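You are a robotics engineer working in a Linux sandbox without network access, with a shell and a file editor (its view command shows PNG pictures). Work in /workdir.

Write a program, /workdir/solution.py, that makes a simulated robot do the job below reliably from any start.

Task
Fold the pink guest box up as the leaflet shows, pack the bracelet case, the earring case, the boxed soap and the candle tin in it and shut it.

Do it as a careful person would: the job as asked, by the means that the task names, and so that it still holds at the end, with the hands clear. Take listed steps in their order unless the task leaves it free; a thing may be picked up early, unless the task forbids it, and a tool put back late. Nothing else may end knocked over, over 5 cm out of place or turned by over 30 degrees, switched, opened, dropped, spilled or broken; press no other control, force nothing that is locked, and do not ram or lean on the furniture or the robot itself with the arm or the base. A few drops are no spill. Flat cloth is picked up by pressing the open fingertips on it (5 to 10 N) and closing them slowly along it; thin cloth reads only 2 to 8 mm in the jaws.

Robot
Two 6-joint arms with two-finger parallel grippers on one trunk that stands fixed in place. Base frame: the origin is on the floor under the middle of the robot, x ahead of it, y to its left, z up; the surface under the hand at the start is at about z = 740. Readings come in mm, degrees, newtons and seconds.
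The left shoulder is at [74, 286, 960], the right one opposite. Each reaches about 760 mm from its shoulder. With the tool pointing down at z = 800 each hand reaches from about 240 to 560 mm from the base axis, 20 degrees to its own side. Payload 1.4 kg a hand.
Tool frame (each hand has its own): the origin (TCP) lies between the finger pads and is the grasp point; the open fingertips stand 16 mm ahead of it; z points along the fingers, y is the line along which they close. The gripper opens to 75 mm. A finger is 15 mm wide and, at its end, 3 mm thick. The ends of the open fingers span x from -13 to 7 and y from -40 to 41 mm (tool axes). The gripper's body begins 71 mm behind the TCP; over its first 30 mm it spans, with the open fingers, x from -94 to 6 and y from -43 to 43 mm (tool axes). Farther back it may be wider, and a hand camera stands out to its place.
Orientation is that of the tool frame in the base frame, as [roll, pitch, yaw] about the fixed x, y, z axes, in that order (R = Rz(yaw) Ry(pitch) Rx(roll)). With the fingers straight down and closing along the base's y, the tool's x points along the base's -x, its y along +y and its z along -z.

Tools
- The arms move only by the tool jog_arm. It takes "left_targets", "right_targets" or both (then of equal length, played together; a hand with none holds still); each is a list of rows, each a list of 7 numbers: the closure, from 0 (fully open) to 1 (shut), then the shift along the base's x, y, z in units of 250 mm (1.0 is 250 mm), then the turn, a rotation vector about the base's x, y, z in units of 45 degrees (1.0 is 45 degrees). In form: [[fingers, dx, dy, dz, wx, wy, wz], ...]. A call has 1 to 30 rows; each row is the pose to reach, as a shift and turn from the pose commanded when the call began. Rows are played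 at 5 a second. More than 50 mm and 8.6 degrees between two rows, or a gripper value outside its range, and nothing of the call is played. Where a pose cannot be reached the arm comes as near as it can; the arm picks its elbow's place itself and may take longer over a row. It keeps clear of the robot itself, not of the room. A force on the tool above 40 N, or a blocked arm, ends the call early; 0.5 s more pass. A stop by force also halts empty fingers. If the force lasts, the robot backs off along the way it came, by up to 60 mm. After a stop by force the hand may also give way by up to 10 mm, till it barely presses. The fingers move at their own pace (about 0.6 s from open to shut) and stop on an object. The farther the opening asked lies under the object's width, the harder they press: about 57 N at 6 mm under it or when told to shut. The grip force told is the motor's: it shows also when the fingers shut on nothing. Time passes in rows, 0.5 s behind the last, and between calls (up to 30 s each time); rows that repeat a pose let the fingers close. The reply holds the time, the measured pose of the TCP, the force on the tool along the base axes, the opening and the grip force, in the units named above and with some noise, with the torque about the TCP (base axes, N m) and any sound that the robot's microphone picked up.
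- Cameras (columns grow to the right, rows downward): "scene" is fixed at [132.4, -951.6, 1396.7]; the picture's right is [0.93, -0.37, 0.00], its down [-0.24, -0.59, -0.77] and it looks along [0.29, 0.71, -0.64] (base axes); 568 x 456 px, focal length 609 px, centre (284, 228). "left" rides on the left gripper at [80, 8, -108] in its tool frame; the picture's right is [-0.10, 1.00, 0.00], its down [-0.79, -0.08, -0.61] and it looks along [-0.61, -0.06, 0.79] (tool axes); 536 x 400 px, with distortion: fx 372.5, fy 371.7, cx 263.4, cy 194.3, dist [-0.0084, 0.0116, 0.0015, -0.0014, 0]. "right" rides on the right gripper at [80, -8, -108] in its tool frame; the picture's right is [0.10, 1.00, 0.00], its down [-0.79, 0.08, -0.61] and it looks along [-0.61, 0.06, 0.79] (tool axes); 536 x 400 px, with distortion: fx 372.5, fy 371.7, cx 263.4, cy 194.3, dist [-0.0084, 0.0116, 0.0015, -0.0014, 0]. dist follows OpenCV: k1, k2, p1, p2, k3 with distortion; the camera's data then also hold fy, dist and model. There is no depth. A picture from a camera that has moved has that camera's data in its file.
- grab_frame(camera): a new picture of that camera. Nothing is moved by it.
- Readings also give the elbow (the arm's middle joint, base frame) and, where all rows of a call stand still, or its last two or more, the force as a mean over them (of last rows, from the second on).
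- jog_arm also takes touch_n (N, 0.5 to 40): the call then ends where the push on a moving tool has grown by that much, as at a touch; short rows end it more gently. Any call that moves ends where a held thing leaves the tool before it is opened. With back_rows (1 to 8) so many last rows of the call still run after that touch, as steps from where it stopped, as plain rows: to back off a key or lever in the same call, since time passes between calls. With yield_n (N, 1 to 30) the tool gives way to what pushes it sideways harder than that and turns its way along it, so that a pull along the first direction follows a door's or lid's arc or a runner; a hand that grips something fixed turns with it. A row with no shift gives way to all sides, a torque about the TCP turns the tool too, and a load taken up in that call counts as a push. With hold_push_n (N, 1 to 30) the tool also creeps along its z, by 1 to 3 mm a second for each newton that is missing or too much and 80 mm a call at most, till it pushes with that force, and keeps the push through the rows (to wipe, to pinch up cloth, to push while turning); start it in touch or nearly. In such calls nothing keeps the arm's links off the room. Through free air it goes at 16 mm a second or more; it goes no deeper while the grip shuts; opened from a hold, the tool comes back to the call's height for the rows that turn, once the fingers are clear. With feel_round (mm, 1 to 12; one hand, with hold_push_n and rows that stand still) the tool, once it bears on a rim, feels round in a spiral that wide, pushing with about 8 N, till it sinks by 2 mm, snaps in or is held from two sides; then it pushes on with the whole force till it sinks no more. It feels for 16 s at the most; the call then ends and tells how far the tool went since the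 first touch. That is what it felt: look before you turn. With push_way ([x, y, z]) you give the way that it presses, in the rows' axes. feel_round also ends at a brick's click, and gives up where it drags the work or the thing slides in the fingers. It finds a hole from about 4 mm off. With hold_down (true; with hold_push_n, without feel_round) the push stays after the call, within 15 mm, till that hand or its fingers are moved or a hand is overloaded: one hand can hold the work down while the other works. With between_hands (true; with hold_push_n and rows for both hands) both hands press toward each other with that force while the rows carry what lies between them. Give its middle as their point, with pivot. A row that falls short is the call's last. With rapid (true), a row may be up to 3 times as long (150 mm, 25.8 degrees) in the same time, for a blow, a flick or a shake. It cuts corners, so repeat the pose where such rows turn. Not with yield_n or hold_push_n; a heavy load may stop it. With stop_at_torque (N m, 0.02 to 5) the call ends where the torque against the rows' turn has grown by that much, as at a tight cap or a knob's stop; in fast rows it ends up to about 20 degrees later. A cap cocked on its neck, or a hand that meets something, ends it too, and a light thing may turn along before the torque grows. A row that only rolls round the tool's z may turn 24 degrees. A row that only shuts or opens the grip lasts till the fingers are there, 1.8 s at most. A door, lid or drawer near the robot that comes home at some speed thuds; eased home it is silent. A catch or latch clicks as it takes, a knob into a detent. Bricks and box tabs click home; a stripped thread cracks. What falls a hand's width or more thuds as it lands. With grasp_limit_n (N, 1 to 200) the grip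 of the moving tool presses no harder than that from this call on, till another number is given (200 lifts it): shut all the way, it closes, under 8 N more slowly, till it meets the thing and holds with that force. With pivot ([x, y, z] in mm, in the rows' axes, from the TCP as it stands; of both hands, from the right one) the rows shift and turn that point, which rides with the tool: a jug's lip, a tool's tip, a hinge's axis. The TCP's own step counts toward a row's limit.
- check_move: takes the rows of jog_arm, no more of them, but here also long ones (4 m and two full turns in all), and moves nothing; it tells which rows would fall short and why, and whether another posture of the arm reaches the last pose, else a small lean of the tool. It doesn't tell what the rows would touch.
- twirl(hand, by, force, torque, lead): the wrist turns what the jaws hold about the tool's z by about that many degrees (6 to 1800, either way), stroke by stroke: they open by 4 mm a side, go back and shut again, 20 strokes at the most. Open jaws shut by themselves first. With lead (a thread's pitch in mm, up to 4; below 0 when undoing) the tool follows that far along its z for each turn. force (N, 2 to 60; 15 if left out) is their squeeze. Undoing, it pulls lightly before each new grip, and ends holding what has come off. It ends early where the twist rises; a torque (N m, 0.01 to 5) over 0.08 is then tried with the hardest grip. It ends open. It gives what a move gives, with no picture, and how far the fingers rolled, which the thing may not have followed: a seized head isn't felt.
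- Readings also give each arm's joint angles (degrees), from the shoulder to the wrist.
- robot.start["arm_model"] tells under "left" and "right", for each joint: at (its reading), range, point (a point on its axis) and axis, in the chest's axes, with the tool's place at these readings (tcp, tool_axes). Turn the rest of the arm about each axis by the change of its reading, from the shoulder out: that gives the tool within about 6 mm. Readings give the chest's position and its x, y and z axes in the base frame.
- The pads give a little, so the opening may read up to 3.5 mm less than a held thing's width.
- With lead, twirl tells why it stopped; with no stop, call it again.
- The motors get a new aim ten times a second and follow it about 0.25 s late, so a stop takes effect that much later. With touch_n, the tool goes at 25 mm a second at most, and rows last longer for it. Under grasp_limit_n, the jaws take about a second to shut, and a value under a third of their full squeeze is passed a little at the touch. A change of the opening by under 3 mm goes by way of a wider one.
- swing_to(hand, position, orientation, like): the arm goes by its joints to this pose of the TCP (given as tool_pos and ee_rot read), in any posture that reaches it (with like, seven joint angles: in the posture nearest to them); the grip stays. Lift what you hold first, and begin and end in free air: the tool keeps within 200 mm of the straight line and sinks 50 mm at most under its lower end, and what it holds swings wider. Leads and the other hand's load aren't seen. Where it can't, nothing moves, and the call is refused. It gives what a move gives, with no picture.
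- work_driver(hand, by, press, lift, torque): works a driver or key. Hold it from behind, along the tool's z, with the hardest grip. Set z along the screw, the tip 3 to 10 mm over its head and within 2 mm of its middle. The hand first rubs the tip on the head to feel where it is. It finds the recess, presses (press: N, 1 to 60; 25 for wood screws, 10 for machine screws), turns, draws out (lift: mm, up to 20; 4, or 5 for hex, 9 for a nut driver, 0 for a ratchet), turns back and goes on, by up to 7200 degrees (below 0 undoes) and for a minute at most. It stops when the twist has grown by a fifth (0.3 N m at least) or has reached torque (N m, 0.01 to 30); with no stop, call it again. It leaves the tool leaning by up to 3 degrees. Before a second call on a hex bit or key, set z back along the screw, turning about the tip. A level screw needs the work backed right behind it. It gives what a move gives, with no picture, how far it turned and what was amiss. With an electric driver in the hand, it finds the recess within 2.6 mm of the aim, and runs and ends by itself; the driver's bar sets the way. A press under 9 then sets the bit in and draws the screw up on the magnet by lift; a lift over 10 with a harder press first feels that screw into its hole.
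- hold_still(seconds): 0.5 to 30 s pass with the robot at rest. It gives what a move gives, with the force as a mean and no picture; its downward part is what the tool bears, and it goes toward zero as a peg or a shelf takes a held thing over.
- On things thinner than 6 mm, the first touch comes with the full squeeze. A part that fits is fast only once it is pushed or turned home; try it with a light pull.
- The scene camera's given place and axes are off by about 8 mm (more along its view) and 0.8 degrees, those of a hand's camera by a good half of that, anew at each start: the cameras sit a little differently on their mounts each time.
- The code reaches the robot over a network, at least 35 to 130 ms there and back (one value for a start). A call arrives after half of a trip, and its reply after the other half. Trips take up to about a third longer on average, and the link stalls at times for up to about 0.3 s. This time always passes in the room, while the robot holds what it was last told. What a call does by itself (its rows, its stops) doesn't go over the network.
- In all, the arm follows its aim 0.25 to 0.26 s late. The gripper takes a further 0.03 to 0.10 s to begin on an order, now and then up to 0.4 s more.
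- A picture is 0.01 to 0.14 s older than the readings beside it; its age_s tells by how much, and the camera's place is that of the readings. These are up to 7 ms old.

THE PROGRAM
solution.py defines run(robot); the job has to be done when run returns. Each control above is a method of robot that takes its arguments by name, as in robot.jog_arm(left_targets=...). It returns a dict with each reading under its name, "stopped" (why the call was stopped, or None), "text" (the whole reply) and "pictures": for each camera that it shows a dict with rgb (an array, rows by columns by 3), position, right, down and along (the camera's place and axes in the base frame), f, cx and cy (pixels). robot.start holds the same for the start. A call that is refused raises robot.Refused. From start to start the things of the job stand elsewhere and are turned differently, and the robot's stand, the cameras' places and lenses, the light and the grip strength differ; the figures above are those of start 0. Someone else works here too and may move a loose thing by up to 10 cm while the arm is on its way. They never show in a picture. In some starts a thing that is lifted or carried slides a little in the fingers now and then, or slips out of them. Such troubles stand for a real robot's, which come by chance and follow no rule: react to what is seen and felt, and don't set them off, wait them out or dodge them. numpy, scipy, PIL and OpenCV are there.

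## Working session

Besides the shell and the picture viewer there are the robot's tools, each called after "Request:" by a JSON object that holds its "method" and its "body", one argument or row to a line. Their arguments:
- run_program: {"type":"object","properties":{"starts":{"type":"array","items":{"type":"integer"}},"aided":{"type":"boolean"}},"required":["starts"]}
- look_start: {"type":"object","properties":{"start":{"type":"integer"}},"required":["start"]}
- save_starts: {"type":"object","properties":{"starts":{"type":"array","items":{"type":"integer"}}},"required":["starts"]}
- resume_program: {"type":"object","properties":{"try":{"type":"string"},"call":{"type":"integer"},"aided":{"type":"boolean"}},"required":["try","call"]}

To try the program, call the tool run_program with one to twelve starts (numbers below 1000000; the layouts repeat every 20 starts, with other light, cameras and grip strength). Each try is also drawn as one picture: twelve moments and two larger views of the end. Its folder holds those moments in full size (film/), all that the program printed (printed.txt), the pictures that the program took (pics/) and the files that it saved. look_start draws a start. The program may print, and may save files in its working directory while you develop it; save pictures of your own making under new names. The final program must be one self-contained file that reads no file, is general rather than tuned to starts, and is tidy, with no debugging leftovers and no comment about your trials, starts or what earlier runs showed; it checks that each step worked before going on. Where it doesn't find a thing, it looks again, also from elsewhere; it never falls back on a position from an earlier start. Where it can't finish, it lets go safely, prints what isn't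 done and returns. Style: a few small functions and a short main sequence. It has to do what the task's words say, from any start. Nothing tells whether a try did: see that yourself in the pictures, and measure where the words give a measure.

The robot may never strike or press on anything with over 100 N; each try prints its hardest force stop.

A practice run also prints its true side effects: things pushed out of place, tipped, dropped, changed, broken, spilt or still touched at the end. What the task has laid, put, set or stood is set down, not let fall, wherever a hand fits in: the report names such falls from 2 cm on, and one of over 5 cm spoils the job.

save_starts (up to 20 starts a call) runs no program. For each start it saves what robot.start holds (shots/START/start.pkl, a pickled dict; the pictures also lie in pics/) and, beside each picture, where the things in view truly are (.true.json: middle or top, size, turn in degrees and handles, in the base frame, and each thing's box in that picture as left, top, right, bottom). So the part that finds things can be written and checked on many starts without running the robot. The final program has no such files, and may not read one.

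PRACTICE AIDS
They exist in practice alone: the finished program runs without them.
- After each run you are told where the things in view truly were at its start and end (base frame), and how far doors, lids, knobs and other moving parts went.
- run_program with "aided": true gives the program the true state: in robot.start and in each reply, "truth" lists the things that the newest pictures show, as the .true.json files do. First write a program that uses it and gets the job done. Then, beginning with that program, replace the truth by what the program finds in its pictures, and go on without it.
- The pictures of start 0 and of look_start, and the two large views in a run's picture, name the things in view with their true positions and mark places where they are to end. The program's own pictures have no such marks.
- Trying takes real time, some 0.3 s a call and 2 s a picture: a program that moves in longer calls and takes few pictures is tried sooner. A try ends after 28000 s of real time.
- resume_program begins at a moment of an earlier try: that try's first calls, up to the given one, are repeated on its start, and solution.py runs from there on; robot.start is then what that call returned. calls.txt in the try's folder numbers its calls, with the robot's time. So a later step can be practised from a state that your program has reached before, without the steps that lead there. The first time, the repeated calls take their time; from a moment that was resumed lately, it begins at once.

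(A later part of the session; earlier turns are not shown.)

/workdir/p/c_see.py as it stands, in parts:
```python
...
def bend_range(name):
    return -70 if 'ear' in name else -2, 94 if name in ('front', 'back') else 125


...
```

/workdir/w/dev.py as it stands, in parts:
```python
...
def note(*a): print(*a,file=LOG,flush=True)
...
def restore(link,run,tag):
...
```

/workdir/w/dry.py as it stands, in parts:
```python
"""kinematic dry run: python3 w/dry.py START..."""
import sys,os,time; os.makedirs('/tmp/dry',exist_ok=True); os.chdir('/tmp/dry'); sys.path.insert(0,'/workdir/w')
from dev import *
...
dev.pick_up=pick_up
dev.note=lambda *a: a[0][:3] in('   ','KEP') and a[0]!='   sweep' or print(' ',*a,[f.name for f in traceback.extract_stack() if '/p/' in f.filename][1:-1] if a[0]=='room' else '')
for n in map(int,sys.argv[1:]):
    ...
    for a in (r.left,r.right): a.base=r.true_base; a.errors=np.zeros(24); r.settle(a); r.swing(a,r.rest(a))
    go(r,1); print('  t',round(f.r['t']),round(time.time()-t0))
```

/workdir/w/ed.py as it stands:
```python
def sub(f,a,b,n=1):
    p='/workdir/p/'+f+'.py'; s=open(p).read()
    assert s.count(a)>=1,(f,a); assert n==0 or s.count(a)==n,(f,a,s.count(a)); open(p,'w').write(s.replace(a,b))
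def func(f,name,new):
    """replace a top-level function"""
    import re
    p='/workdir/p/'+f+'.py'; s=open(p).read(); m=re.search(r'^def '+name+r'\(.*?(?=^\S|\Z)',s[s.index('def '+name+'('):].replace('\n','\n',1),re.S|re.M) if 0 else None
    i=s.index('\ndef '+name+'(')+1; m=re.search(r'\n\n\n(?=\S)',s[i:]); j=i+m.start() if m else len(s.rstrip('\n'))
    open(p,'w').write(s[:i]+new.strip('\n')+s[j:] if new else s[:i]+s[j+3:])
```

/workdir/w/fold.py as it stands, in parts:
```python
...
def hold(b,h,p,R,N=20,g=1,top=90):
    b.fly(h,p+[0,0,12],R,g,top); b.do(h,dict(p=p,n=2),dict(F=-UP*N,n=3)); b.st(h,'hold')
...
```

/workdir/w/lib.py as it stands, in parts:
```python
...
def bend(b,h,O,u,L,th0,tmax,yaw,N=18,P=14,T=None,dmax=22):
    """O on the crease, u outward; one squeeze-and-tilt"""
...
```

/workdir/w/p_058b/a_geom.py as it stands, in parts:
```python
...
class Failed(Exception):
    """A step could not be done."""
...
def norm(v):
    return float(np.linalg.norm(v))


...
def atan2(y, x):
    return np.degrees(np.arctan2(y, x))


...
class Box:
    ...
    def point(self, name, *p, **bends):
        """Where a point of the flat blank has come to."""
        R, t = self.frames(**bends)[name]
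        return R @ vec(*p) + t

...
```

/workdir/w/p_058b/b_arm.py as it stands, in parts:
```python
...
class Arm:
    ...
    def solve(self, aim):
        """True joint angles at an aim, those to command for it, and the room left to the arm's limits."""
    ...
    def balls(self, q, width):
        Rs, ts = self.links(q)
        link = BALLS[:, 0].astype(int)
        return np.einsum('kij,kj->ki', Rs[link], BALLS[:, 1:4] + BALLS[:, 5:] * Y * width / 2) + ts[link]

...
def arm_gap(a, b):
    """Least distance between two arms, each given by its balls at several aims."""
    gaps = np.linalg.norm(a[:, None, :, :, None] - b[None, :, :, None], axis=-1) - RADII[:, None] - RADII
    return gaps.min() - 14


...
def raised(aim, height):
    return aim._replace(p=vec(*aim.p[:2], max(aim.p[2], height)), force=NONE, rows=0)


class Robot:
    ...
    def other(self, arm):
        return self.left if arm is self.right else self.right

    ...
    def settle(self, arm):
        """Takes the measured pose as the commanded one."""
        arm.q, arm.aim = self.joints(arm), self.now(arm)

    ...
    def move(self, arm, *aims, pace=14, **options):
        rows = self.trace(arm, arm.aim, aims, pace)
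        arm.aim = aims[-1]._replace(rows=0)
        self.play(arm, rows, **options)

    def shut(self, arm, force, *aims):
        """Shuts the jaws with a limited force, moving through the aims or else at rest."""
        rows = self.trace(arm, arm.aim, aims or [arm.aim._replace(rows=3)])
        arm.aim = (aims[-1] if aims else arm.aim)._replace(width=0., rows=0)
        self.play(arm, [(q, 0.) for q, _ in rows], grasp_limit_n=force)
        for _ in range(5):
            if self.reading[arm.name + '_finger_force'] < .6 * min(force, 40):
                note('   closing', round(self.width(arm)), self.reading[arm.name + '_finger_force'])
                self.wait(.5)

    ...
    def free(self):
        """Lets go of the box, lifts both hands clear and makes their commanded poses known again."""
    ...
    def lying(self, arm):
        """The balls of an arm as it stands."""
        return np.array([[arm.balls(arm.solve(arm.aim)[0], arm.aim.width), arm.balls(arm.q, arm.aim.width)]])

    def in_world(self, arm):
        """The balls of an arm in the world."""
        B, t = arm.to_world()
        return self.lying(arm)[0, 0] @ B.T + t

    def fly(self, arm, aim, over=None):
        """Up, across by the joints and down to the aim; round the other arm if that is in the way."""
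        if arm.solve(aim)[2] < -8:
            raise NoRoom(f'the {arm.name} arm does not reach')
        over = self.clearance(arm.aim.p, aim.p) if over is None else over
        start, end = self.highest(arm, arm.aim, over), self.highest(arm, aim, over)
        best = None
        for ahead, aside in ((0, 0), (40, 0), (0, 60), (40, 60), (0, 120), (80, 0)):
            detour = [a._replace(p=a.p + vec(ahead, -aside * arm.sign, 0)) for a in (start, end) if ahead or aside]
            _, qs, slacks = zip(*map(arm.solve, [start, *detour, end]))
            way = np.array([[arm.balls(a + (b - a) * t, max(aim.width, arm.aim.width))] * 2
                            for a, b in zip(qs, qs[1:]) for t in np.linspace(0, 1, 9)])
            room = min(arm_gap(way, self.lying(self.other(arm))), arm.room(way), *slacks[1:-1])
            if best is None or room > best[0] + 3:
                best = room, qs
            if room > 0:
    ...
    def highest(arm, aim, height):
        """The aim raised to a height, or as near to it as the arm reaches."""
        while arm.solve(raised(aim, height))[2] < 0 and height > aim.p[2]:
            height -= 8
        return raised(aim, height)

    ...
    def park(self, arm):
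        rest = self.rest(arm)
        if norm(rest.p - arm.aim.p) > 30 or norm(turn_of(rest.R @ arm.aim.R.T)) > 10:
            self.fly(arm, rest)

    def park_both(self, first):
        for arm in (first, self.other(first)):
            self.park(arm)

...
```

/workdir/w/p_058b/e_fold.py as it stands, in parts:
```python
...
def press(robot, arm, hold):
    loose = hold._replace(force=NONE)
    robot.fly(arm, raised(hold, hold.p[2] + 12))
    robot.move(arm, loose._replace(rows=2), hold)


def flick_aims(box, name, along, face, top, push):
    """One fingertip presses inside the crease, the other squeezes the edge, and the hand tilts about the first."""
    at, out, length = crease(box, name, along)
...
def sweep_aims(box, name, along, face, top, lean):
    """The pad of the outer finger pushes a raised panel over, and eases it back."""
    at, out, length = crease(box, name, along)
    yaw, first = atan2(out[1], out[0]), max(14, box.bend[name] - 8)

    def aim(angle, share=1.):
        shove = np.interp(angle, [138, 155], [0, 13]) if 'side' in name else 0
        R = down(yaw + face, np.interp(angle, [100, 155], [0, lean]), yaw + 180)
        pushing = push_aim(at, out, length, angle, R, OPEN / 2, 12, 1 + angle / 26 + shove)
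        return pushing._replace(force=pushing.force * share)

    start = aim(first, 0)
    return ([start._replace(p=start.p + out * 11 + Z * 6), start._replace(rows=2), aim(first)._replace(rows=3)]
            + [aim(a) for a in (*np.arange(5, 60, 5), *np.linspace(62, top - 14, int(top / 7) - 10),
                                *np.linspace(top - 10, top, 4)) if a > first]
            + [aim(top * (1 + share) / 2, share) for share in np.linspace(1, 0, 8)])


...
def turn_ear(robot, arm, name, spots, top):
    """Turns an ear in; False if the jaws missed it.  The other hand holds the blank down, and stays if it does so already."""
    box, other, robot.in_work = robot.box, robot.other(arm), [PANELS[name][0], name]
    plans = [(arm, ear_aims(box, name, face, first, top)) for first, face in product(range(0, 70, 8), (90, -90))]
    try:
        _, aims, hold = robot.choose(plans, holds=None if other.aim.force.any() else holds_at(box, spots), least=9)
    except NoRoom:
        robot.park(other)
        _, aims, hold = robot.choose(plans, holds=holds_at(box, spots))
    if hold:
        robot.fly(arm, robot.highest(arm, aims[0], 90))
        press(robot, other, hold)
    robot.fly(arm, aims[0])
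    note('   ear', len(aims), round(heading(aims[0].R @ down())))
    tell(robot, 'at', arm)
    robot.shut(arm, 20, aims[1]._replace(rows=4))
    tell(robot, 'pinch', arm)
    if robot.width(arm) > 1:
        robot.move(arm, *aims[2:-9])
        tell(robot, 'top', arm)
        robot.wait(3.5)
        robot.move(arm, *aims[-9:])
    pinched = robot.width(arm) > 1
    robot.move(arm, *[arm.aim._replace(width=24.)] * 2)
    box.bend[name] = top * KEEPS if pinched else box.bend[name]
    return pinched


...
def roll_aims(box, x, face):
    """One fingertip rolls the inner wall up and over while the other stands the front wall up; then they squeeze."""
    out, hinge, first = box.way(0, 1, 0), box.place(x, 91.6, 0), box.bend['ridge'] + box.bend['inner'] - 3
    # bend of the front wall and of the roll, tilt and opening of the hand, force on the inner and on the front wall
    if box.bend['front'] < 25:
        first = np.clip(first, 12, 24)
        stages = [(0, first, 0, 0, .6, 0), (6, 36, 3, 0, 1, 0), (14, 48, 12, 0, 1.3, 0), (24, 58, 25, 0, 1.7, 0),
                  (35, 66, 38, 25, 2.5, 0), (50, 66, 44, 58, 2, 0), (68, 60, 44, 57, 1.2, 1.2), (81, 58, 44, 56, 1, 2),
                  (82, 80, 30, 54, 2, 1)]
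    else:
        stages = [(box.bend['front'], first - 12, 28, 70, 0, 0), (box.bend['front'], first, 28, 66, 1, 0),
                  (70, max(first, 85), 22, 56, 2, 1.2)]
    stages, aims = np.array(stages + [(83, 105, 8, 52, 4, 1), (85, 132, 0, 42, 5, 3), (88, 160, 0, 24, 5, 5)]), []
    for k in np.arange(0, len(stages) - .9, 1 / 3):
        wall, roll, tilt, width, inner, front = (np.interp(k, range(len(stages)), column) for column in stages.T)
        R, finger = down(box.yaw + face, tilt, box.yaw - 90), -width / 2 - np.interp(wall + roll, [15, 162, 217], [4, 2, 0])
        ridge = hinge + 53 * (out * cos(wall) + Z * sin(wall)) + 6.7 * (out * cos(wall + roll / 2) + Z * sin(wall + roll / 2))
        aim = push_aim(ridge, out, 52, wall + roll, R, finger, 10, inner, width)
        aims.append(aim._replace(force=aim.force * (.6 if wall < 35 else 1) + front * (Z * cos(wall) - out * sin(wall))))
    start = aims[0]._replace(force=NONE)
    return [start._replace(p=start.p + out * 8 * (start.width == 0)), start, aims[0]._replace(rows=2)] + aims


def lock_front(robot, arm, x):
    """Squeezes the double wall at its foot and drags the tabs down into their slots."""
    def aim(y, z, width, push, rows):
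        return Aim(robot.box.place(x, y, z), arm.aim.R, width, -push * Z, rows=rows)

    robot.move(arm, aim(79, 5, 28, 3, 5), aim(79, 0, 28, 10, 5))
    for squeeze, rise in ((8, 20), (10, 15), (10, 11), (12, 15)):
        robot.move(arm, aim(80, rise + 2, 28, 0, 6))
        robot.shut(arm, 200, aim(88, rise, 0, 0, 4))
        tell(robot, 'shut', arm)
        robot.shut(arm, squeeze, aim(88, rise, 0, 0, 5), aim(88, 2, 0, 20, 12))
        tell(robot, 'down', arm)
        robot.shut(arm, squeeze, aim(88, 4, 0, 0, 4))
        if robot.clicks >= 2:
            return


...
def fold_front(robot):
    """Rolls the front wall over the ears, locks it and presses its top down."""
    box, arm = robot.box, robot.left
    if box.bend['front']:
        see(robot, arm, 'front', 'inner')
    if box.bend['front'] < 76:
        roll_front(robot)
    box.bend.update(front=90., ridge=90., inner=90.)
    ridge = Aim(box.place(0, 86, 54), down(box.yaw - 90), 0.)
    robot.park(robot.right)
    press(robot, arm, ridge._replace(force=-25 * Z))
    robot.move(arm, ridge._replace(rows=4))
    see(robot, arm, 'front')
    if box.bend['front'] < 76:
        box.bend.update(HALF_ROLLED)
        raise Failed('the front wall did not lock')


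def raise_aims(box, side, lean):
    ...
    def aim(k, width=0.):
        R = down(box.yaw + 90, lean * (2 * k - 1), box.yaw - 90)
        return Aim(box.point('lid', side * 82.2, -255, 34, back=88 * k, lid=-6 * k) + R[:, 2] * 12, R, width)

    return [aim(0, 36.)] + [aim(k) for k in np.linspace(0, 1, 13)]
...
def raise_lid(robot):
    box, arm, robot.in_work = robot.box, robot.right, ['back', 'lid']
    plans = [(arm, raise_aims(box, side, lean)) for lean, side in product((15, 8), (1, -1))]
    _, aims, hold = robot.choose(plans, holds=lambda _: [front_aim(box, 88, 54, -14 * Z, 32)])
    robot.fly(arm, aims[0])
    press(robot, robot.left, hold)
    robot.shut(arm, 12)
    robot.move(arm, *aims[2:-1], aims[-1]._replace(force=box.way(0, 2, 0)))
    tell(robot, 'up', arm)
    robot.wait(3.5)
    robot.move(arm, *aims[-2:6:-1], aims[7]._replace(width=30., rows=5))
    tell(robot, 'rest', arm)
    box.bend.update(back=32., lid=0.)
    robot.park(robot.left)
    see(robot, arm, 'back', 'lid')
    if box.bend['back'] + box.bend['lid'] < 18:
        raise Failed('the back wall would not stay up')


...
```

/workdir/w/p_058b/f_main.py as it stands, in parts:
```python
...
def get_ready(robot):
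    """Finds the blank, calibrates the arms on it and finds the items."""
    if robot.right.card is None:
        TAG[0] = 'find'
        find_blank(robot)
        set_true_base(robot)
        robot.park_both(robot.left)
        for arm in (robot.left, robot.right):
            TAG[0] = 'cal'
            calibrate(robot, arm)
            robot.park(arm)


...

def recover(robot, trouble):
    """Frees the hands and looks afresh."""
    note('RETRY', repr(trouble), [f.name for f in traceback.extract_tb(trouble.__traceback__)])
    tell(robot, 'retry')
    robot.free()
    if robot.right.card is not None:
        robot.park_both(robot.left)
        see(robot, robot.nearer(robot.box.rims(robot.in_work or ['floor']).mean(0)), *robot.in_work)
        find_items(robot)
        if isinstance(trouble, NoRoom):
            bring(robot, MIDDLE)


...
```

```bash
cd /workdir; grep -h -A1 "   ear" runs/058*/log.txt | grep " at " | sed 's/.*off \[//; s/\].*//' | awk '{print $3}' | sort -n | uniq -c | tr '\n' ';'; echo; grep -h " B=.*own" runs/058*/log.txt | sed 's/.*B=/B=/; s/ own.*//' | tr '\n' ';'
```

```text
      4 1.;     10 2.;     11 3.;     13 4.;      5 5.;      1 12.;      3 14.;
B=27/25 L=-3/-1;B=27/26 L=-2/-2;B=87/88 L=93/94;B=24/23 L=-0/-0;B=23/23 L=2/-0;B=84/88 L=95/94;B=-3/-2 L=22/18;B=-3/0 L=23/18;B=-3/15 L=91/72;B=16/15 L=71/72;B=17/15 L=71/72;B=9/15 L=79/72;B=16/15 L=72/72;B=21/25 L=80/76;B=13/25 L=88/76;B=18/23 L=78/70;B=70/44 L=90/92;B=44/27 L=70/80;B=67/27 L=51/81;B=-3/0 L=86/56;B=4/0 L=66/66;B=13/0 L=80/66;B=36/0 L=55/66;B=66/0 L=8/66;B=7/0 L=59/61;B=-1/0 L=63/61;B=25/25 L=0/-1;B=25/25 L=-1/-1;B=87/89 L=88/93;B=86/89 L=89/93;B=25/25 L=-1/-1;B=25/25 L=0/-1;B=87/88 L=94/94;B=26/25 L=-2/-1;B=26/25 L=-1/-1;B=88/88 L=93/94;B=27/25 L=-3/-1;B=27/25 L=-2/-1;B=85/88 L=96/94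;
```

```bash
cd /workdir; python - <<'E'
import sys; sys.path.insert(0,'/workdir/w')
from ed import *
sub('c_see',"94 if name in ('front', 'back') else 125","96 if name in ('front', 'back', 'lid') else 125")
# sweep from high
sub('e_fold',"""    yaw, first = atan2(out[1], out[0]), max(14, box.bend[name] - 8)
""","""    yaw, first = atan2(out[1], out[0]), max(14, box.bend[name] - 8)
    length -= 7 * (first > 45)
""")
# press
sub('e_fold',"""    robot.move(arm, loose._replace(rows=2), hold)
""","""    robot.move(arm, loose._replace(rows=2), hold)
    note('   press', robot.now(arm).p - hold.p)
    if robot.now(arm).p[2] < hold.p[2] - 12:
        raise Failed(f'the {arm.name} hand missed the box')
""")
# ear
sub('e_fold',"""    robot.shut(arm, 20, aims[1]._replace(rows=4))
""","""    if robot.now(arm).p[2] > aims[0].p[2] + 9:
        return False
    robot.shut(arm, 20, aims[1]._replace(rows=4))
""")
# roll
sub('e_fold',"""        stages = [(box.bend['front'], first - 12, 28, 70, 0, 0), (box.bend['front'], first, 28, 66, 1, 0),
                  (70, max(first, 85), 22, 56, 2, 1.2)]
""","""        stages = [(box.bend['front'], first - 12, 44, 64, 0, 0), (box.bend['front'], first, 44, 60, 1, 0),
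                  (68, first, 44, 54, 1, 1.2), (82, max(first, 84), 33, 50, 1, 2.5)]
""")
sub('e_fold',"""    robot.move(arm, aim(79, 5, 28, 3, 5), aim(79, 0, 28, 10, 5))
    for squeeze, rise in ((8, 20), (10, 15), (10, 11), (12, 15)):
        robot.move(arm, aim(80, rise + 2, 28, 0, 6))
""","""    if robot.now(arm).p[2] > arm.aim.p[2] + 23:
        raise Failed('the inner wall did not roll in')
    down_to_foot = [aim(79, 5, 28, 3, 5), aim(79, 0, 28, 10, 5)]
    for squeeze, rise in ((8, 20), (10, 15), (10, 11), (12, 15)):
        robot.move(arm, *down_to_foot * (squeeze == 8), aim(78, 4, 33, 5, 1), aim(78, rise + 2, 33, 0, 5))
""")
sub('e_fold',"""        raise Failed('the front wall did not lock')
""","""        raise Failed('the front wall did not lock')
    box.bend['front'] = 90.
""")
# lid
sub('e_fold',"""        return Aim(box.point('lid', side * 82.2, -255, 34, back=88 * k, lid=-6 * k) + R[:, 2] * 12, R, width)
""","""        back, lid = box.bend['back'] * (1 - k) + 88 * k, box.bend['lid'] * (1 - k) - 6 * k
        return Aim(box.point('lid', side * 82.2, -255, 34, back=back, lid=lid) + R[:, 2] * 12, R, width)
""")
sub('e_fold',"""    if box.bend['back'] + box.bend['lid'] < 18:
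        raise Failed('the back""","""    if box.bend['back'] < 15:
        raise Failed('the back""")
sub('e_fold',"""    if box.bend['back'] + box.bend['lid'] < 18:
        raise_lid""","""    if box.bend['back'] < 15:
        raise_lid""")
# parking
sub('b_arm',"""        rest = self.rest(arm)
        if norm(rest.p""","""        rests = [self.rest(arm, aside) for aside in (250, 330, 420)]
        rest = next((rest for rest in rests if self.gap(arm, rest) > 20 and arm.solve(rest)[2] > 0), rests[0])
        if norm(rest.p""")
sub('b_arm',"""    def in_world(self, arm):""","""    def gap(self, arm, aim):
        \"\"\"How far an arm would be from the other one at an aim.\"\"\"
        return arm_gap(np.array([[arm.balls(arm.solve(aim)[1], aim.width)]]), self.lying(self.other(arm)))

    def in_world(self, arm):""")
sub('b_arm',"""        best = None
        for ahead""","""        if start.p[2] > arm.aim.p[2] + 25 and self.gap(arm, start) < min(8, self.gap(arm, raised(arm.aim, 0)) - 3):
            start = self.highest(arm, arm.aim._replace(p=arm.aim.p - Y * 40 * arm.sign), over)
            note('   aside')
        best = None
        for ahead""")
sub('f_main',"def recover(robot, trouble):","def recover(robot, trouble, first):")
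sub('f_main',"""        robot.park_both(robot.left)
        see(robot, robot.nearer""","""        robot.park_both(first)
        see(robot, robot.nearer""")
sub('f_main',"""    for _ in range(5):
        try:
            if trouble:
                recover(robot, trouble)""","""    for arm in (robot.right, robot.left) * 3:
        try:
            if trouble:
                recover(robot, trouble, arm)""")
E
(python w/dry.py 1 2 11 > /tmp/x/d1.txt 2>&1 &); python w/dry.py 3 14 4 > /tmp/x/d2.txt 2>&1; sleep 15; cat /tmp/x/d1.txt /tmp/x/d2.txt | grep -v "pick\|bring\|sweep right\|sweep left" | cut -c1-170
```

```text
START 1 [ 348. -128.]
TIGHT ['fold_sides', 'fold_up', 'sweep', 'park', 'fly'] left [ 29. -10.  12.  18.]
  room right 6.26 ['raise_lid']
  room left 1.91 ['pack_all', 'pack', 'shift_item']
  DONE 
  t 1175 90
START 2 [458.  10.]
  room right 6.26 ['raise_lid']
  room None -inf ['pack_all', 'pack', 'shift_item']
  DONE 
  t 1142 89
START 11 [ 290. -166.]
  room right 5.92 ['fold_sides', 'fold_up', 'sweep']
  in the way earring case 
TIGHT ['fold_sides', 'fold_up', 'sweep', 'park', 'fly'] left [29.  6. 34. -2.]
  in the way earring case 
  room right 6.26 ['raise_lid']
  room None -inf ['pack_all', 'pack', 'shift_item']
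  DONE 
  t 1217 104
START 3 [ 298. -178.]
  room right 6.45 ['fold_sides', 'fold_up', 'sweep']
  in the way earring case 
  in the way boxed soap 
TIGHT ['fold_sides', 'fold_up', 'sweep', 'park', 'fly'] left [ 29. -10.  12.  10.]
  room right 6.26 ['raise_lid']
  DONE 
  t 1196 94
START 14 [447. -57.]
TIGHT ['fold_sides', 'fold_up', 'sweep', 'park', 'fly'] left [ 19. -22.  13.  38.]
  room right 1.54 ['fold_sides', 'fold_up', 'sweep']
  in the way earring case 
  room right 6.26 ['raise_lid']
  DONE 
  t 1162 91
START 4 [ 282. -139.]
  room right 4.87 ['fold_sides', 'fold_up', 'sweep']
  in the way boxed soap 
TIGHT ['fold_sides', 'fold_up', 'sweep', 'park', 'fly'] left [ 29. -10.  12.   8.]
  in the way earring case 
  in the way boxed soap 
  room right 6.26 ['raise_lid']
  DONE 
  t 1250 106
```

```bash
cd /workdir; sed -i "s/go(r,1); print/go(r,1,int(os.environ.get('LAST',99))); print/; s/a\[0\]!='   sweep' or/a[0] not in('   sweep','   aside') or/" w/dry.py; python - <<'E'
import sys; sys.path.insert(0,'/workdir/w')
from ed import *
sub('b_arm',"            note('   aside')\n","")
sub('b_arm',"        if start.p[2] > arm.aim.p[2] + 25 and","        if start.p[2] > arm.aim.p[2] + 25 and self.gap(arm, start) < 25: note('   aside', arm.name, round(self.gap(arm, raised(arm.aim, 0))), round(self.gap(arm, start)), start.p)\n        if start.p[2] > arm.aim.p[2] + 25 and")
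E
(LAST=3 python w/dry.py 1 2 > /tmp/x/d1.txt 2>&1 &); LAST=3 python w/dry.py 3 14 > /tmp/x/d2.txt 2>&1; sleep 5; cat /tmp/x/d1.txt /tmp/x/d2.txt | grep -v "pick\|bring" | cut -c1-170
```

```text
START 1 [ 348. -128.]
     sweep right [111.81 -66.     5.42] 0 [ 0. 82.  0.] 44.0 
     sweep right [-111.81  -66.      5.42] 0 [ 0. 82.  0.] 44.0 
     aside left 39 12 [ 30.  124.   87.9] 
TIGHT ['fold_sides', 'fold_up', 'sweep', 'park', 'fly'] left [ 29. -10.  12.  18.]
  DONE 
  t 272 23
START 2 [458.  10.]
     sweep right [-111.81  -66.      5.42] 0 [20. 82.  0.] 44.0 
     aside left 25 -12 [20.  82.  87.9] 
     sweep right [116.77 -67.02   5.42] 0 [-5.72 81.8   0.  ] 44.0 
  DONE 
  t 281 25
START 3 [ 298. -178.]
  room right 6.45 ['fold_sides', 'fold_up', 'sweep']
     sweep right [111.81 -75.     5.42] 12 [  0. 110.   0.] 44.0 
     aside left 11 -1 [  0.  110.   87.9] 
  in the way earring case 
  in the way boxed soap 
     sweep right [-111.81  -66.      5.42] 0 [ 0. 82.  0.] 44.0 
     aside left 39 12 [ 80.  174.   87.9] 
TIGHT ['fold_sides', 'fold_up', 'sweep', 'park', 'fly'] left [ 29. -10.  12.  10.]
  DONE 
  t 319 30
START 14 [447. -57.]
     sweep right [-111.81  -66.      5.42] 0 [ 0. 82.  0.] 44.0 
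     aside left 39 13 [ 0.  82.  87.9] 
TIGHT ['fold_sides', 'fold_up', 'sweep', 'park', 'fly'] left [ 19. -22.  13.  38.]
  room right 1.54 ['fold_sides', 'fold_up', 'sweep']
     sweep right [111.81 -66.     5.42] 0 [ 0. 82.  0.] 0.0 
  DONE 
  t 275 23
```

```bash
cd /workdir; python - <<'E'
import sys; sys.path.insert(0,'/workdir/w')
from ed import *
sub('b_arm',"        if start.p[2] > arm.aim.p[2] + 25 and self.gap(arm, start) < 25: note('   aside', arm.name, round(self.gap(arm, raised(arm.aim, 0))), round(self.gap(arm, start)), start.p)\n","")
sub('b_arm',"< min(8, self.gap(arm, raised(arm.aim, 0)) - 3):\n","< min(22, self.gap(arm, raised(arm.aim, 0)) - 3):\n            note('   aside', arm.name, start.p)\n")
E
cp solution.py w/driver_full.py
cat > solution.py <<'E'
import sys; sys.path.insert(0,'/workdir/w'); import dev
def run(link):
    r=dev.restore(link,'058_start147','fold_front_ears')
    for a in (r.left,r.right): r.settle(a)
    r.box.at[:2]=(-52,85); r.box.bend.update(dev.HALF_ROLLED); r.in_work=['front','inner']
    r.free(); r.park_both(r.left)
    dev.go(r,5,6)
E
grep KEPT runs/058_start147/log.txt; sed -n 274,279p runs/058_start147/calls.txt | cut -c1-150
```

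```text
KEPT get_ready 59 75.9 cpu 20
KEPT find_items 91 150.8 cpu 65
KEPT fold_sides 164 328.9 cpu 92
KEPT fold_back_ears 203 431.9 cpu 112
KEPT fold_front_ears 264 573.0 cpu 134
KEPT failed 404 878.9 cpu 174
274 599.6 s jog_arm
275 601.3 s jog_arm
276 603.3 s jog_arm
277 606.3 s jog_arm
278 607.0 s swing_to
279 609.8 s jog_arm
```

Request:
{"method": "resume_program", "body": {
  "try": "058_start147",
  "call": 276,
  "aided": true
}}

```text
start 147: the program ran to its end; ended at 690 s after 35 calls; force stops 0; side effects: none; picture: runs/059_start147/film.png
truly, at the start (base frame, mm): pink guest box middle [437.0, -130.0, 750.0], turned -179.0 degrees; bracelet case middle [398.0, 242.0, 760.0], turned -168.0 degrees; pink guest box inside top [437.0, -132.0, 752.0], turned -179.0 degrees; earring case middle [346.0, 342.0, 753.0], turned 101.0 degrees; boxed soap middle [541.0, 215.0, 760.0], turned 92.0 degrees; candle tin middle [571.0, -512.0, 762.0], turned -60.0 degrees; pink guest box right side middle [324.0, -131.0, 750.0], turned to 0.0 degrees (shut 90.0, open 0.0); pink guest box right back ear middle [325.0, -249.0, 750.0], turned to 0.0 degrees (shut 90.0, open 0.0); packing board middle [437.0, -152.0, 744.0], turned -89.0 degrees; pink guest box back wall middle [438.0, -248.0, 750.0], turned to -0.0 degrees (shut 90.0, open 0.0); pink guest box right front ear middle [323.0, -14.0, 750.0], turned to -0.0 degrees (shut 90.0, open 0.0); pink guest box inner wall middle [435.0, 47.0, 750.0], turned to 0.0 degrees (shut 90.0, open 0.0); pink guest box wall top middle [435.0, 18.0, 750.0], turned to -0.0 degrees (shut 90.0, open 0.0); pink guest box right lid wing middle [336.0, -366.0, 750.0], turned to 0.0 degrees (shut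 90.0, open 0.0); pink guest box front wall middle [436.0, -12.0, 750.0], turned to -0.0 degrees (shut 90.0, open 0.0); pink guest box lid middle [439.0, -361.0, 750.0], turned to 0.0 degrees (shut 90.0, open 0.0)
truly, at the end (base frame, mm): pink guest box middle [379.0, -52.0, 751.0], turned 179.0 degrees; bracelet case middle [398.0, 242.0, 760.0], turned -168.0 degrees; pink guest box inside top [379.0, -53.0, 752.0], turned 179.0 degrees; earring case middle [346.0, 342.0, 753.0], turned 101.0 degrees; boxed soap middle [541.0, 215.0, 760.0], turned 92.0 degrees; candle tin middle [571.0, -512.0, 762.0], turned -60.0 degrees; pink guest box wall top middle [380.0, 37.0, 804.0], turned to 89.6 degrees (shut 90.0, open 0.0); pink guest box lid middle [376.0, -283.0, 750.0], turned to 0.1 degrees (shut 90.0, open 0.0); pink guest box right lid wing middle [273.0, -285.0, 751.0], turned to 0.0 degrees (shut 90.0, open 0.0); pink guest box right side middle [292.0, -51.0, 777.0], turned to 90.0 degrees (shut 90.0, open 0.0); pink guest box inner wall middle [380.0, 33.0, 777.0], turned to 89.6 degrees (shut 90.0, open 0.0); pink guest box front wall middle [380.0, 40.0, 777.0], turned to 89.5 degrees (shut 90.0, open 0.0); pink guest box lid flap middle [374.0, -391.0, 751.0], turned to 0.0 degrees (shut 90.0, open 0.0); pink guest box right back ear middle [320.0, -146.0, 777.0], turned to 77.2 degrees (shut 90.0, open 0.0); pink guest box back wall middle [377.0, -170.0, 751.0], turned to -0.1 degrees (shut 90.0, open 0.0); pink guest box left lid wing middle [479.0, -288.0, 751.0], turned to 0.0 degrees (shut 90.0, open 0.0)
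truly, parts that move: pink guest box right side turns from 90 (shut) to 0 (open) degrees: 0 at the start, 0 to 158 on the way, 90 at the end; pink guest box right back ear turns from 90 (shut) to 0 (open) degrees: 0 at the start, -66.3 to 156.6 on the way, 77.2 at the end; pink guest box back wall turns from 90 (shut) to 0 (open) degrees: -0 at the start, -0.2 to 0.2 on the way, -0.1 at the end; pink guest box right front ear turns from 90 (shut) to 0 (open) degrees: -0 at the start, -68.7 to 150.1 on the way, 89.6 at the end; pink guest box inner wall turns from 90 (shut) to 0 (open) degrees: 0 at the start, -0.5 to 113.7 on the way, 89.6 at the end; pink guest box wall top turns from 90 (shut) to 0 (open) degrees: -0 at the start, -0 to 97.4 on the way, 89.6 at the end; pink guest box right lid wing turns from 90 (shut) to 0 (open) degrees: 0 at the start, 0 to 0 on the way, 0 at the end; pink guest box front wall turns from 90 (shut) to 0 (open) degrees: -0 at the start, -0.2 to 90.3 on the way, 89.5 at the end
```

```bash
cd /workdir; cut -c1-200 runs/059_start147/log.txt; cp w/driver_full.py solution.py
```

```text
274 see [-60.  78.] -1.1 q0.69 err [-2.8 -0.4] 0.6 F=50/49 I=40/87 own 0.69/0.62
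   press [ 1.4 -3.  -1.7]
278 rolled [-57.  79.] -2  Sn=90 Efn=90 Eff=90 Ebn=77 Ebf=90 F=88 T=90 I=55 | l [-71. 158.  20.] off [ 2. -3.  5.] w 32 g 2 f [ 5. -4.  2.]
280 shut [-57.  79.] -2  F=90 T=77 I=90 | l [-74. 163.  23.] off [-0. -4.  3.] w 15 g 41 f [ 2. -1.  2.]
281 down [-57.  79.] -2  T=79 | l [-74. 162.   1.] off [-0. -5. -1.] w 20 g 11 f [ 2.  0. 16.]
284 shut [-57.  79.] -2  T=69 I=111 | l [-74. 167.   8.] off [-0.  1. -7.] w 9 g 26 f [ 3. -2. -3.]
285 down [-57.  79.] -2   | l [-74. 168.   4.] off [-0.  1.  2.] w 9 g 26 f [ 2. -2. 21.]
288 shut [-57.  79.] -2  T=66 I=114 | l [-74. 167.   9.] off [-1.  0. -2.] w 8 g 57 f [ 3. -2.  0.]
   ! 289 ['heard: click, click']
289 down [-57.  79.] -2  T=81 I=99 | l [-74. 167.  -4.] off [-1.  1. -6.] w 9 g 10 f [ 1. -1. 17.]
   press [-0.3 -1.3 -5.6]
299 see [-57.  76.] -1.1 q0.76 err [-0.1 -2.9] 0.5 F=86/90 own 0.76/0.64
KEPT fold_front 299 689.5 cpu 12
DONE
```

Request:
{"method": "run_program", "body": {
  "starts": [160,161,162,163,164,165,166,167,168,169,170,171],
  "aided": true
}}

```text
start 160: the program ran to its end; ended at 1372 s after 571 calls; force stops 0; side effects: none; picture: runs/060_start160/film.png
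truly, at the start (base frame, mm): pink guest box middle [433.0, -181.0, 750.0], turned 179.0 degrees; bracelet case middle [338.0, 202.0, 760.0], turned -40.0 degrees; pink guest box inside top [433.0, -183.0, 752.0], turned 179.0 degrees; earring case middle [384.0, 73.0, 762.0], turned 19.0 degrees; boxed soap middle [470.0, 200.0, 760.0], turned 52.0 degrees; candle tin middle [433.0, -608.0, 762.0], turned 136.0 degrees; pink guest box right back ear middle [318.0, -297.0, 750.0], turned to 0.0 degrees (shut 90.0, open 0.0); pink guest box right side middle [320.0, -179.0, 750.0], turned to 0.0 degrees (shut 90.0, open 0.0); pink guest box right front ear middle [322.0, -62.0, 750.0], turned to -0.0 degrees (shut 90.0, open 0.0); pink guest box back wall middle [431.0, -299.0, 750.0], turned to -0.0 degrees (shut 90.0, open 0.0); pink guest box right lid wing middle [326.0, -414.0, 750.0], turned to 0.0 degrees (shut 90.0, open 0.0); packing board middle [433.0, -203.0, 744.0], turned -91.0 degrees; pink guest box inner wall middle [436.0, -3.0, 750.0], turned to 0.0 degrees (shut 90.0, open 0.0); pink guest box wall top middle [435.0, -33.0, 750.0], turned to -0.0 degrees (shut 90.0, open 0.0); pink guest box front wall middle [435.0, -63.0, 750.0], turned to -0.0 degrees (shut 90.0, open 0.0); pink guest box lid middle [429.0, -412.0, 750.0], turned to 0.0 degrees (shut 90.0, open 0.0)
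truly, at the end (base frame, mm): pink guest box middle [417.0, -31.0, 751.0], turned 173.0 degrees; bracelet case middle [353.0, 123.0, 760.0], turned -1.0 degrees; pink guest box inside top [417.0, -32.0, 752.0], turned 173.0 degrees; earring case middle [394.0, 302.0, 753.0], turned -2.0 degrees; boxed soap middle [470.0, 199.0, 760.0], turned 52.0 degrees; candle tin middle [433.0, -608.0, 762.0], turned 136.0 degrees; pink guest box right lid wing middle [310.0, -231.0, 815.0], turned to 89.7 degrees (shut 90.0, open 0.0); pink guest box lid flap middle [383.0, -320.0, 861.0], turned to 64.9 degrees (shut 90.0, open 0.0); pink guest box lid middle [391.0, -248.0, 795.0], turned to 31.1 degrees (shut 90.0, open 0.0); pink guest box right back ear middle [350.0, -112.0, 777.0], turned to 89.8 degrees (shut 90.0, open 0.0); pink guest box left lid wing middle [470.0, -250.0, 814.0], turned to 98.3 degrees (shut 90.0, open 0.0); pink guest box back wall middle [403.0, -148.0, 751.0], turned to -0.3 degrees (shut 90.0, open 0.0); packing board middle [432.0, -203.0, 744.0], turned -91.0 degrees; pink guest box left back ear middle [464.0, -133.0, 778.0], turned to 74.2 degrees (shut 90.0, open 0.0); pink guest box wall top middle [427.0, 57.0, 804.0], turned to 89.3 degrees (shut 90.0, open 0.0); pink guest box right side middle [331.0, -20.0, 777.0], turned to 89.8 degrees (shut 90.0, open 0.0)
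truly, parts that move: pink guest box right back ear turns from 90 (shut) to 0 (open) degrees: 0 at the start, -62.4 to 157.3 on the way, 89.8 at the end; pink guest box right side turns from 90 (shut) to 0 (open) degrees: 0 at the start, 0 to 156.9 on the way, 89.8 at the end; pink guest box right front ear turns from 90 (shut) to 0 (open) degrees: -0 at the start, -65.3 to 150.4 on the way, 89.6 at the end; pink guest box back wall turns from 90 (shut) to 0 (open) degrees: -0 at the start, -1.8 to 0.5 on the way, -0.3 at the end; pink guest box right lid wing turns from 90 (shut) to 0 (open) degrees: 0 at the start, 0 to 165.1 on the way, 89.7 at the end; pink guest box inner wall turns from 90 (shut) to 0 (open) degrees: 0 at the start, -0.2 to 110.1 on the way, 90 at the end; pink guest box wall top turns from 90 (shut) to 0 (open) degrees: -0 at the start, -0 to 97.5 on the way, 89.3 at the end; pink guest box front wall turns from 90 (shut) to 0 (open) degrees: -0 at the start, -0.3 to 90.5 on the way, 89.5 at the end

start 161: the program ran to its end; ended at 1191 s after 532 calls; force stops 0; side effects: none; picture: runs/060_start161/film.png
truly, at the start (base frame, mm): pink guest box middle [348.0, -128.0, 750.0], turned 180.0 degrees; bracelet case middle [362.0, 338.0, 751.0], turned 158.0 degrees; pink guest box inside top [348.0, -130.0, 752.0], turned 180.0 degrees; candle tin middle [289.0, -539.0, 762.0], turned 160.0 degrees; pink guest box inner wall middle [348.0, 49.0, 750.0], turned to 0.0 degrees (shut 90.0, open 0.0); pink guest box wall top middle [348.0, 20.0, 750.0], turned to -0.0 degrees (shut 90.0, open 0.0); pink guest box front wall middle [348.0, -10.0, 750.0], turned to -0.0 degrees (shut 90.0, open 0.0); pink guest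 box right front ear middle [235.0, -11.0, 750.0], turned to -0.0 degrees (shut 90.0, open 0.0); pink guest box right side middle [235.0, -128.0, 750.0], turned to 0.0 degrees (shut 90.0, open 0.0); packing board middle [348.0, -150.0, 744.0], turned -90.0 degrees; pink guest box right back ear middle [235.0, -246.0, 750.0], turned to 0.0 degrees (shut 90.0, open 0.0); pink guest box back wall middle [348.0, -247.0, 750.0], turned to -0.0 degrees (shut 90.0, open 0.0); pink guest box left front ear middle [461.0, -11.0, 750.0], turned to -0.0 degrees (shut 90.0, open 0.0); pink guest box left side middle [461.0, -128.0, 750.0], turned to 0.0 degrees (shut 90.0, open 0.0); pink guest box left back ear middle [461.0, -246.0, 750.0], turned to 0.0 degrees (shut 90.0, open 0.0); pink guest box right lid wing middle [245.0, -363.0, 750.0], turned to 0.0 degrees (shut 90.0, open 0.0)
truly, at the end (base frame, mm): pink guest box middle [384.0, -9.0, 750.0], turned -180.0 degrees; packing board middle [348.0, -150.0, 744.0], turned -90.0 degrees; pink guest box wall top middle [384.0, 79.0, 804.0], turned to 89.5 degrees (shut 90.0, open 0.0); pink guest box right back ear middle [327.0, -98.0, 777.0], turned to 89.9 degrees (shut 90.0, open 0.0); pink guest box front wall middle [384.0, 82.0, 777.0], turned to 89.5 degrees (shut 90.0, open 0.0); pink guest box back wall middle [384.0, -102.0, 777.0], turned to 87.8 degrees (shut 90.0, open 0.0); pink guest box inner wall middle [384.0, 75.0, 777.0], turned to 89.7 degrees (shut 90.0, open 0.0); pink guest box lid flap middle [384.0, 71.0, 775.0], turned to 85.4 degrees (shut 90.0, open 0.0); pink guest box lid middle [384.0, -16.0, 800.0], turned to 94.4 degrees (shut 90.0, open 0.0); pink guest box right lid wing middle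 [302.0, -14.0, 779.0], turned to 90.8 degrees (shut 90.0, open 0.0); pink guest box right side middle [298.0, -10.0, 777.0], turned to 89.7 degrees (shut 90.0, open 0.0); pink guest box left lid wing middle [464.0, -14.0, 779.0], turned to 96.0 degrees (shut 90.0, open 0.0); pink guest box left side middle [471.0, -9.0, 777.0], turned to 90.1 degrees (shut 90.0, open 0.0); guest box leaflet middle [653.0, -70.0, 873.0], turned -96.0 degrees
truly, parts that move: pink guest box inner wall turns from 90 (shut) to 0 (open) degrees: 0 at the start, -0.6 to 109.3 on the way, 89.7 at the end; pink guest box wall top turns from 90 (shut) to 0 (open) degrees: -0 at the start, -0 to 97.3 on the way, 89.5 at the end; pink guest box front wall turns from 90 (shut) to 0 (open) degrees: -0 at the start, -0.5 to 90.3 on the way, 89.5 at the end; pink guest box right front ear turns from 90 (shut) to 0 (open) degrees: -0 at the start, -59.8 to 150.2 on the way, 89.6 at the end; pink guest box right side turns from 90 (shut) to 0 (open) degrees: 0 at the start, 0 to 155.2 on the way, 89.7 at the end; pink guest box right back ear turns from 90 (shut) to 0 (open) degrees: 0 at the start, -54.3 to 156.8 on the way, 89.9 at the end; pink guest box back wall turns from 90 (shut) to 0 (open) degrees: -0 at the start, -0.2 to 90.5 on the way, 87.8 at the end; pink guest box left front ear turns from 90 (shut) to 0 (open) degrees: -0 at the start, -76.4 to 150.7 on the way, 89.6 at the end

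start 162: the program ran to its end; ended at 1170 s after 526 calls; force stops 0; side effects: none; picture: runs/060_start162/film.png
truly, at the start (base frame, mm): pink guest box middle [458.0, 10.0, 750.0], turned 173.0 degrees; bracelet case middle [506.0, 327.0, 760.0], turned 54.0 degrees; pink guest box inside top [457.0, 8.0, 752.0], turned 173.0 degrees; earring case middle [403.0, 407.0, 759.0], turned -119.0 degrees; boxed soap middle [724.0, 216.0, 751.0], turned 88.0 degrees; candle tin middle [425.0, -510.0, 758.0], turned -76.0 degrees; pink guest box right back ear middle [330.0, -92.0, 750.0], turned to 0.0 degrees (shut 90.0, open 0.0); pink guest box right side middle [345.0, 24.0, 750.0], turned to -0.0 degrees (shut 90.0, open 0.0); pink guest box back wall middle [442.0, -108.0, 750.0], turned to -0.0 degrees (shut 90.0, open 0.0); pink guest box right lid wing middle [325.0, -210.0, 750.0], turned to 0.0 degrees (shut 90.0, open 0.0); packing board middle [444.0, -47.0, 744.0], turned -90.0 degrees; pink guest box lid middle [428.0, -220.0, 750.0], turned to 0.0 degrees (shut 90.0, open 0.0); pink guest box right front ear middle [361.0, 141.0, 750.0], turned to -0.0 degrees (shut 90.0, open 0.0); pink guest box left back ear middle [554.0, -121.0, 750.0], turned to 0.0 degrees (shut 90.0, open 0.0); pink guest box front wall middle [473.0, 127.0, 750.0], turned to -0.0 degrees (shut 90.0, open 0.0); pink guest box wall top middle [477.0, 157.0, 750.0], turned to 0.0 degrees (shut 90.0, open 0.0)
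truly, at the end (base frame, mm): pink guest box middle [399.0, 15.0, 750.0], turned 178.0 degrees; pink guest box wall top middle [402.0, 104.0, 804.0], turned to 88.3 degrees (shut 90.0, open 0.0); pink guest box front wall middle [402.0, 107.0, 777.0], turned to 89.5 degrees (shut 90.0, open 0.0); pink guest box inner wall middle [402.0, 100.0, 778.0], turned to 90.9 degrees (shut 90.0, open 0.0); pink guest box right back ear middle [339.0, -71.0, 777.0], turned to 89.6 degrees (shut 90.0, open 0.0); pink guest box lid flap middle [402.0, 96.0, 775.0], turned to 87.5 degrees (shut 90.0, open 0.0); pink guest box back wall middle [396.0, -77.0, 777.0], turned to 89.6 degrees (shut 90.0, open 0.0); packing board middle [444.0, -47.0, 744.0], turned -90.0 degrees; pink guest box lid middle [399.0, 10.0, 800.0], turned to 92.6 degrees (shut 90.0, open 0.0); pink guest box right side middle [312.0, 18.0, 777.0], turned to 89.5 degrees (shut 90.0, open 0.0); pink guest box right lid wing middle [317.0, 15.0, 779.0], turned to 90.8 degrees (shut 90.0, open 0.0); pink guest box left side middle [486.0, 12.0, 777.0], turned to 89.5 degrees (shut 90.0, open 0.0)
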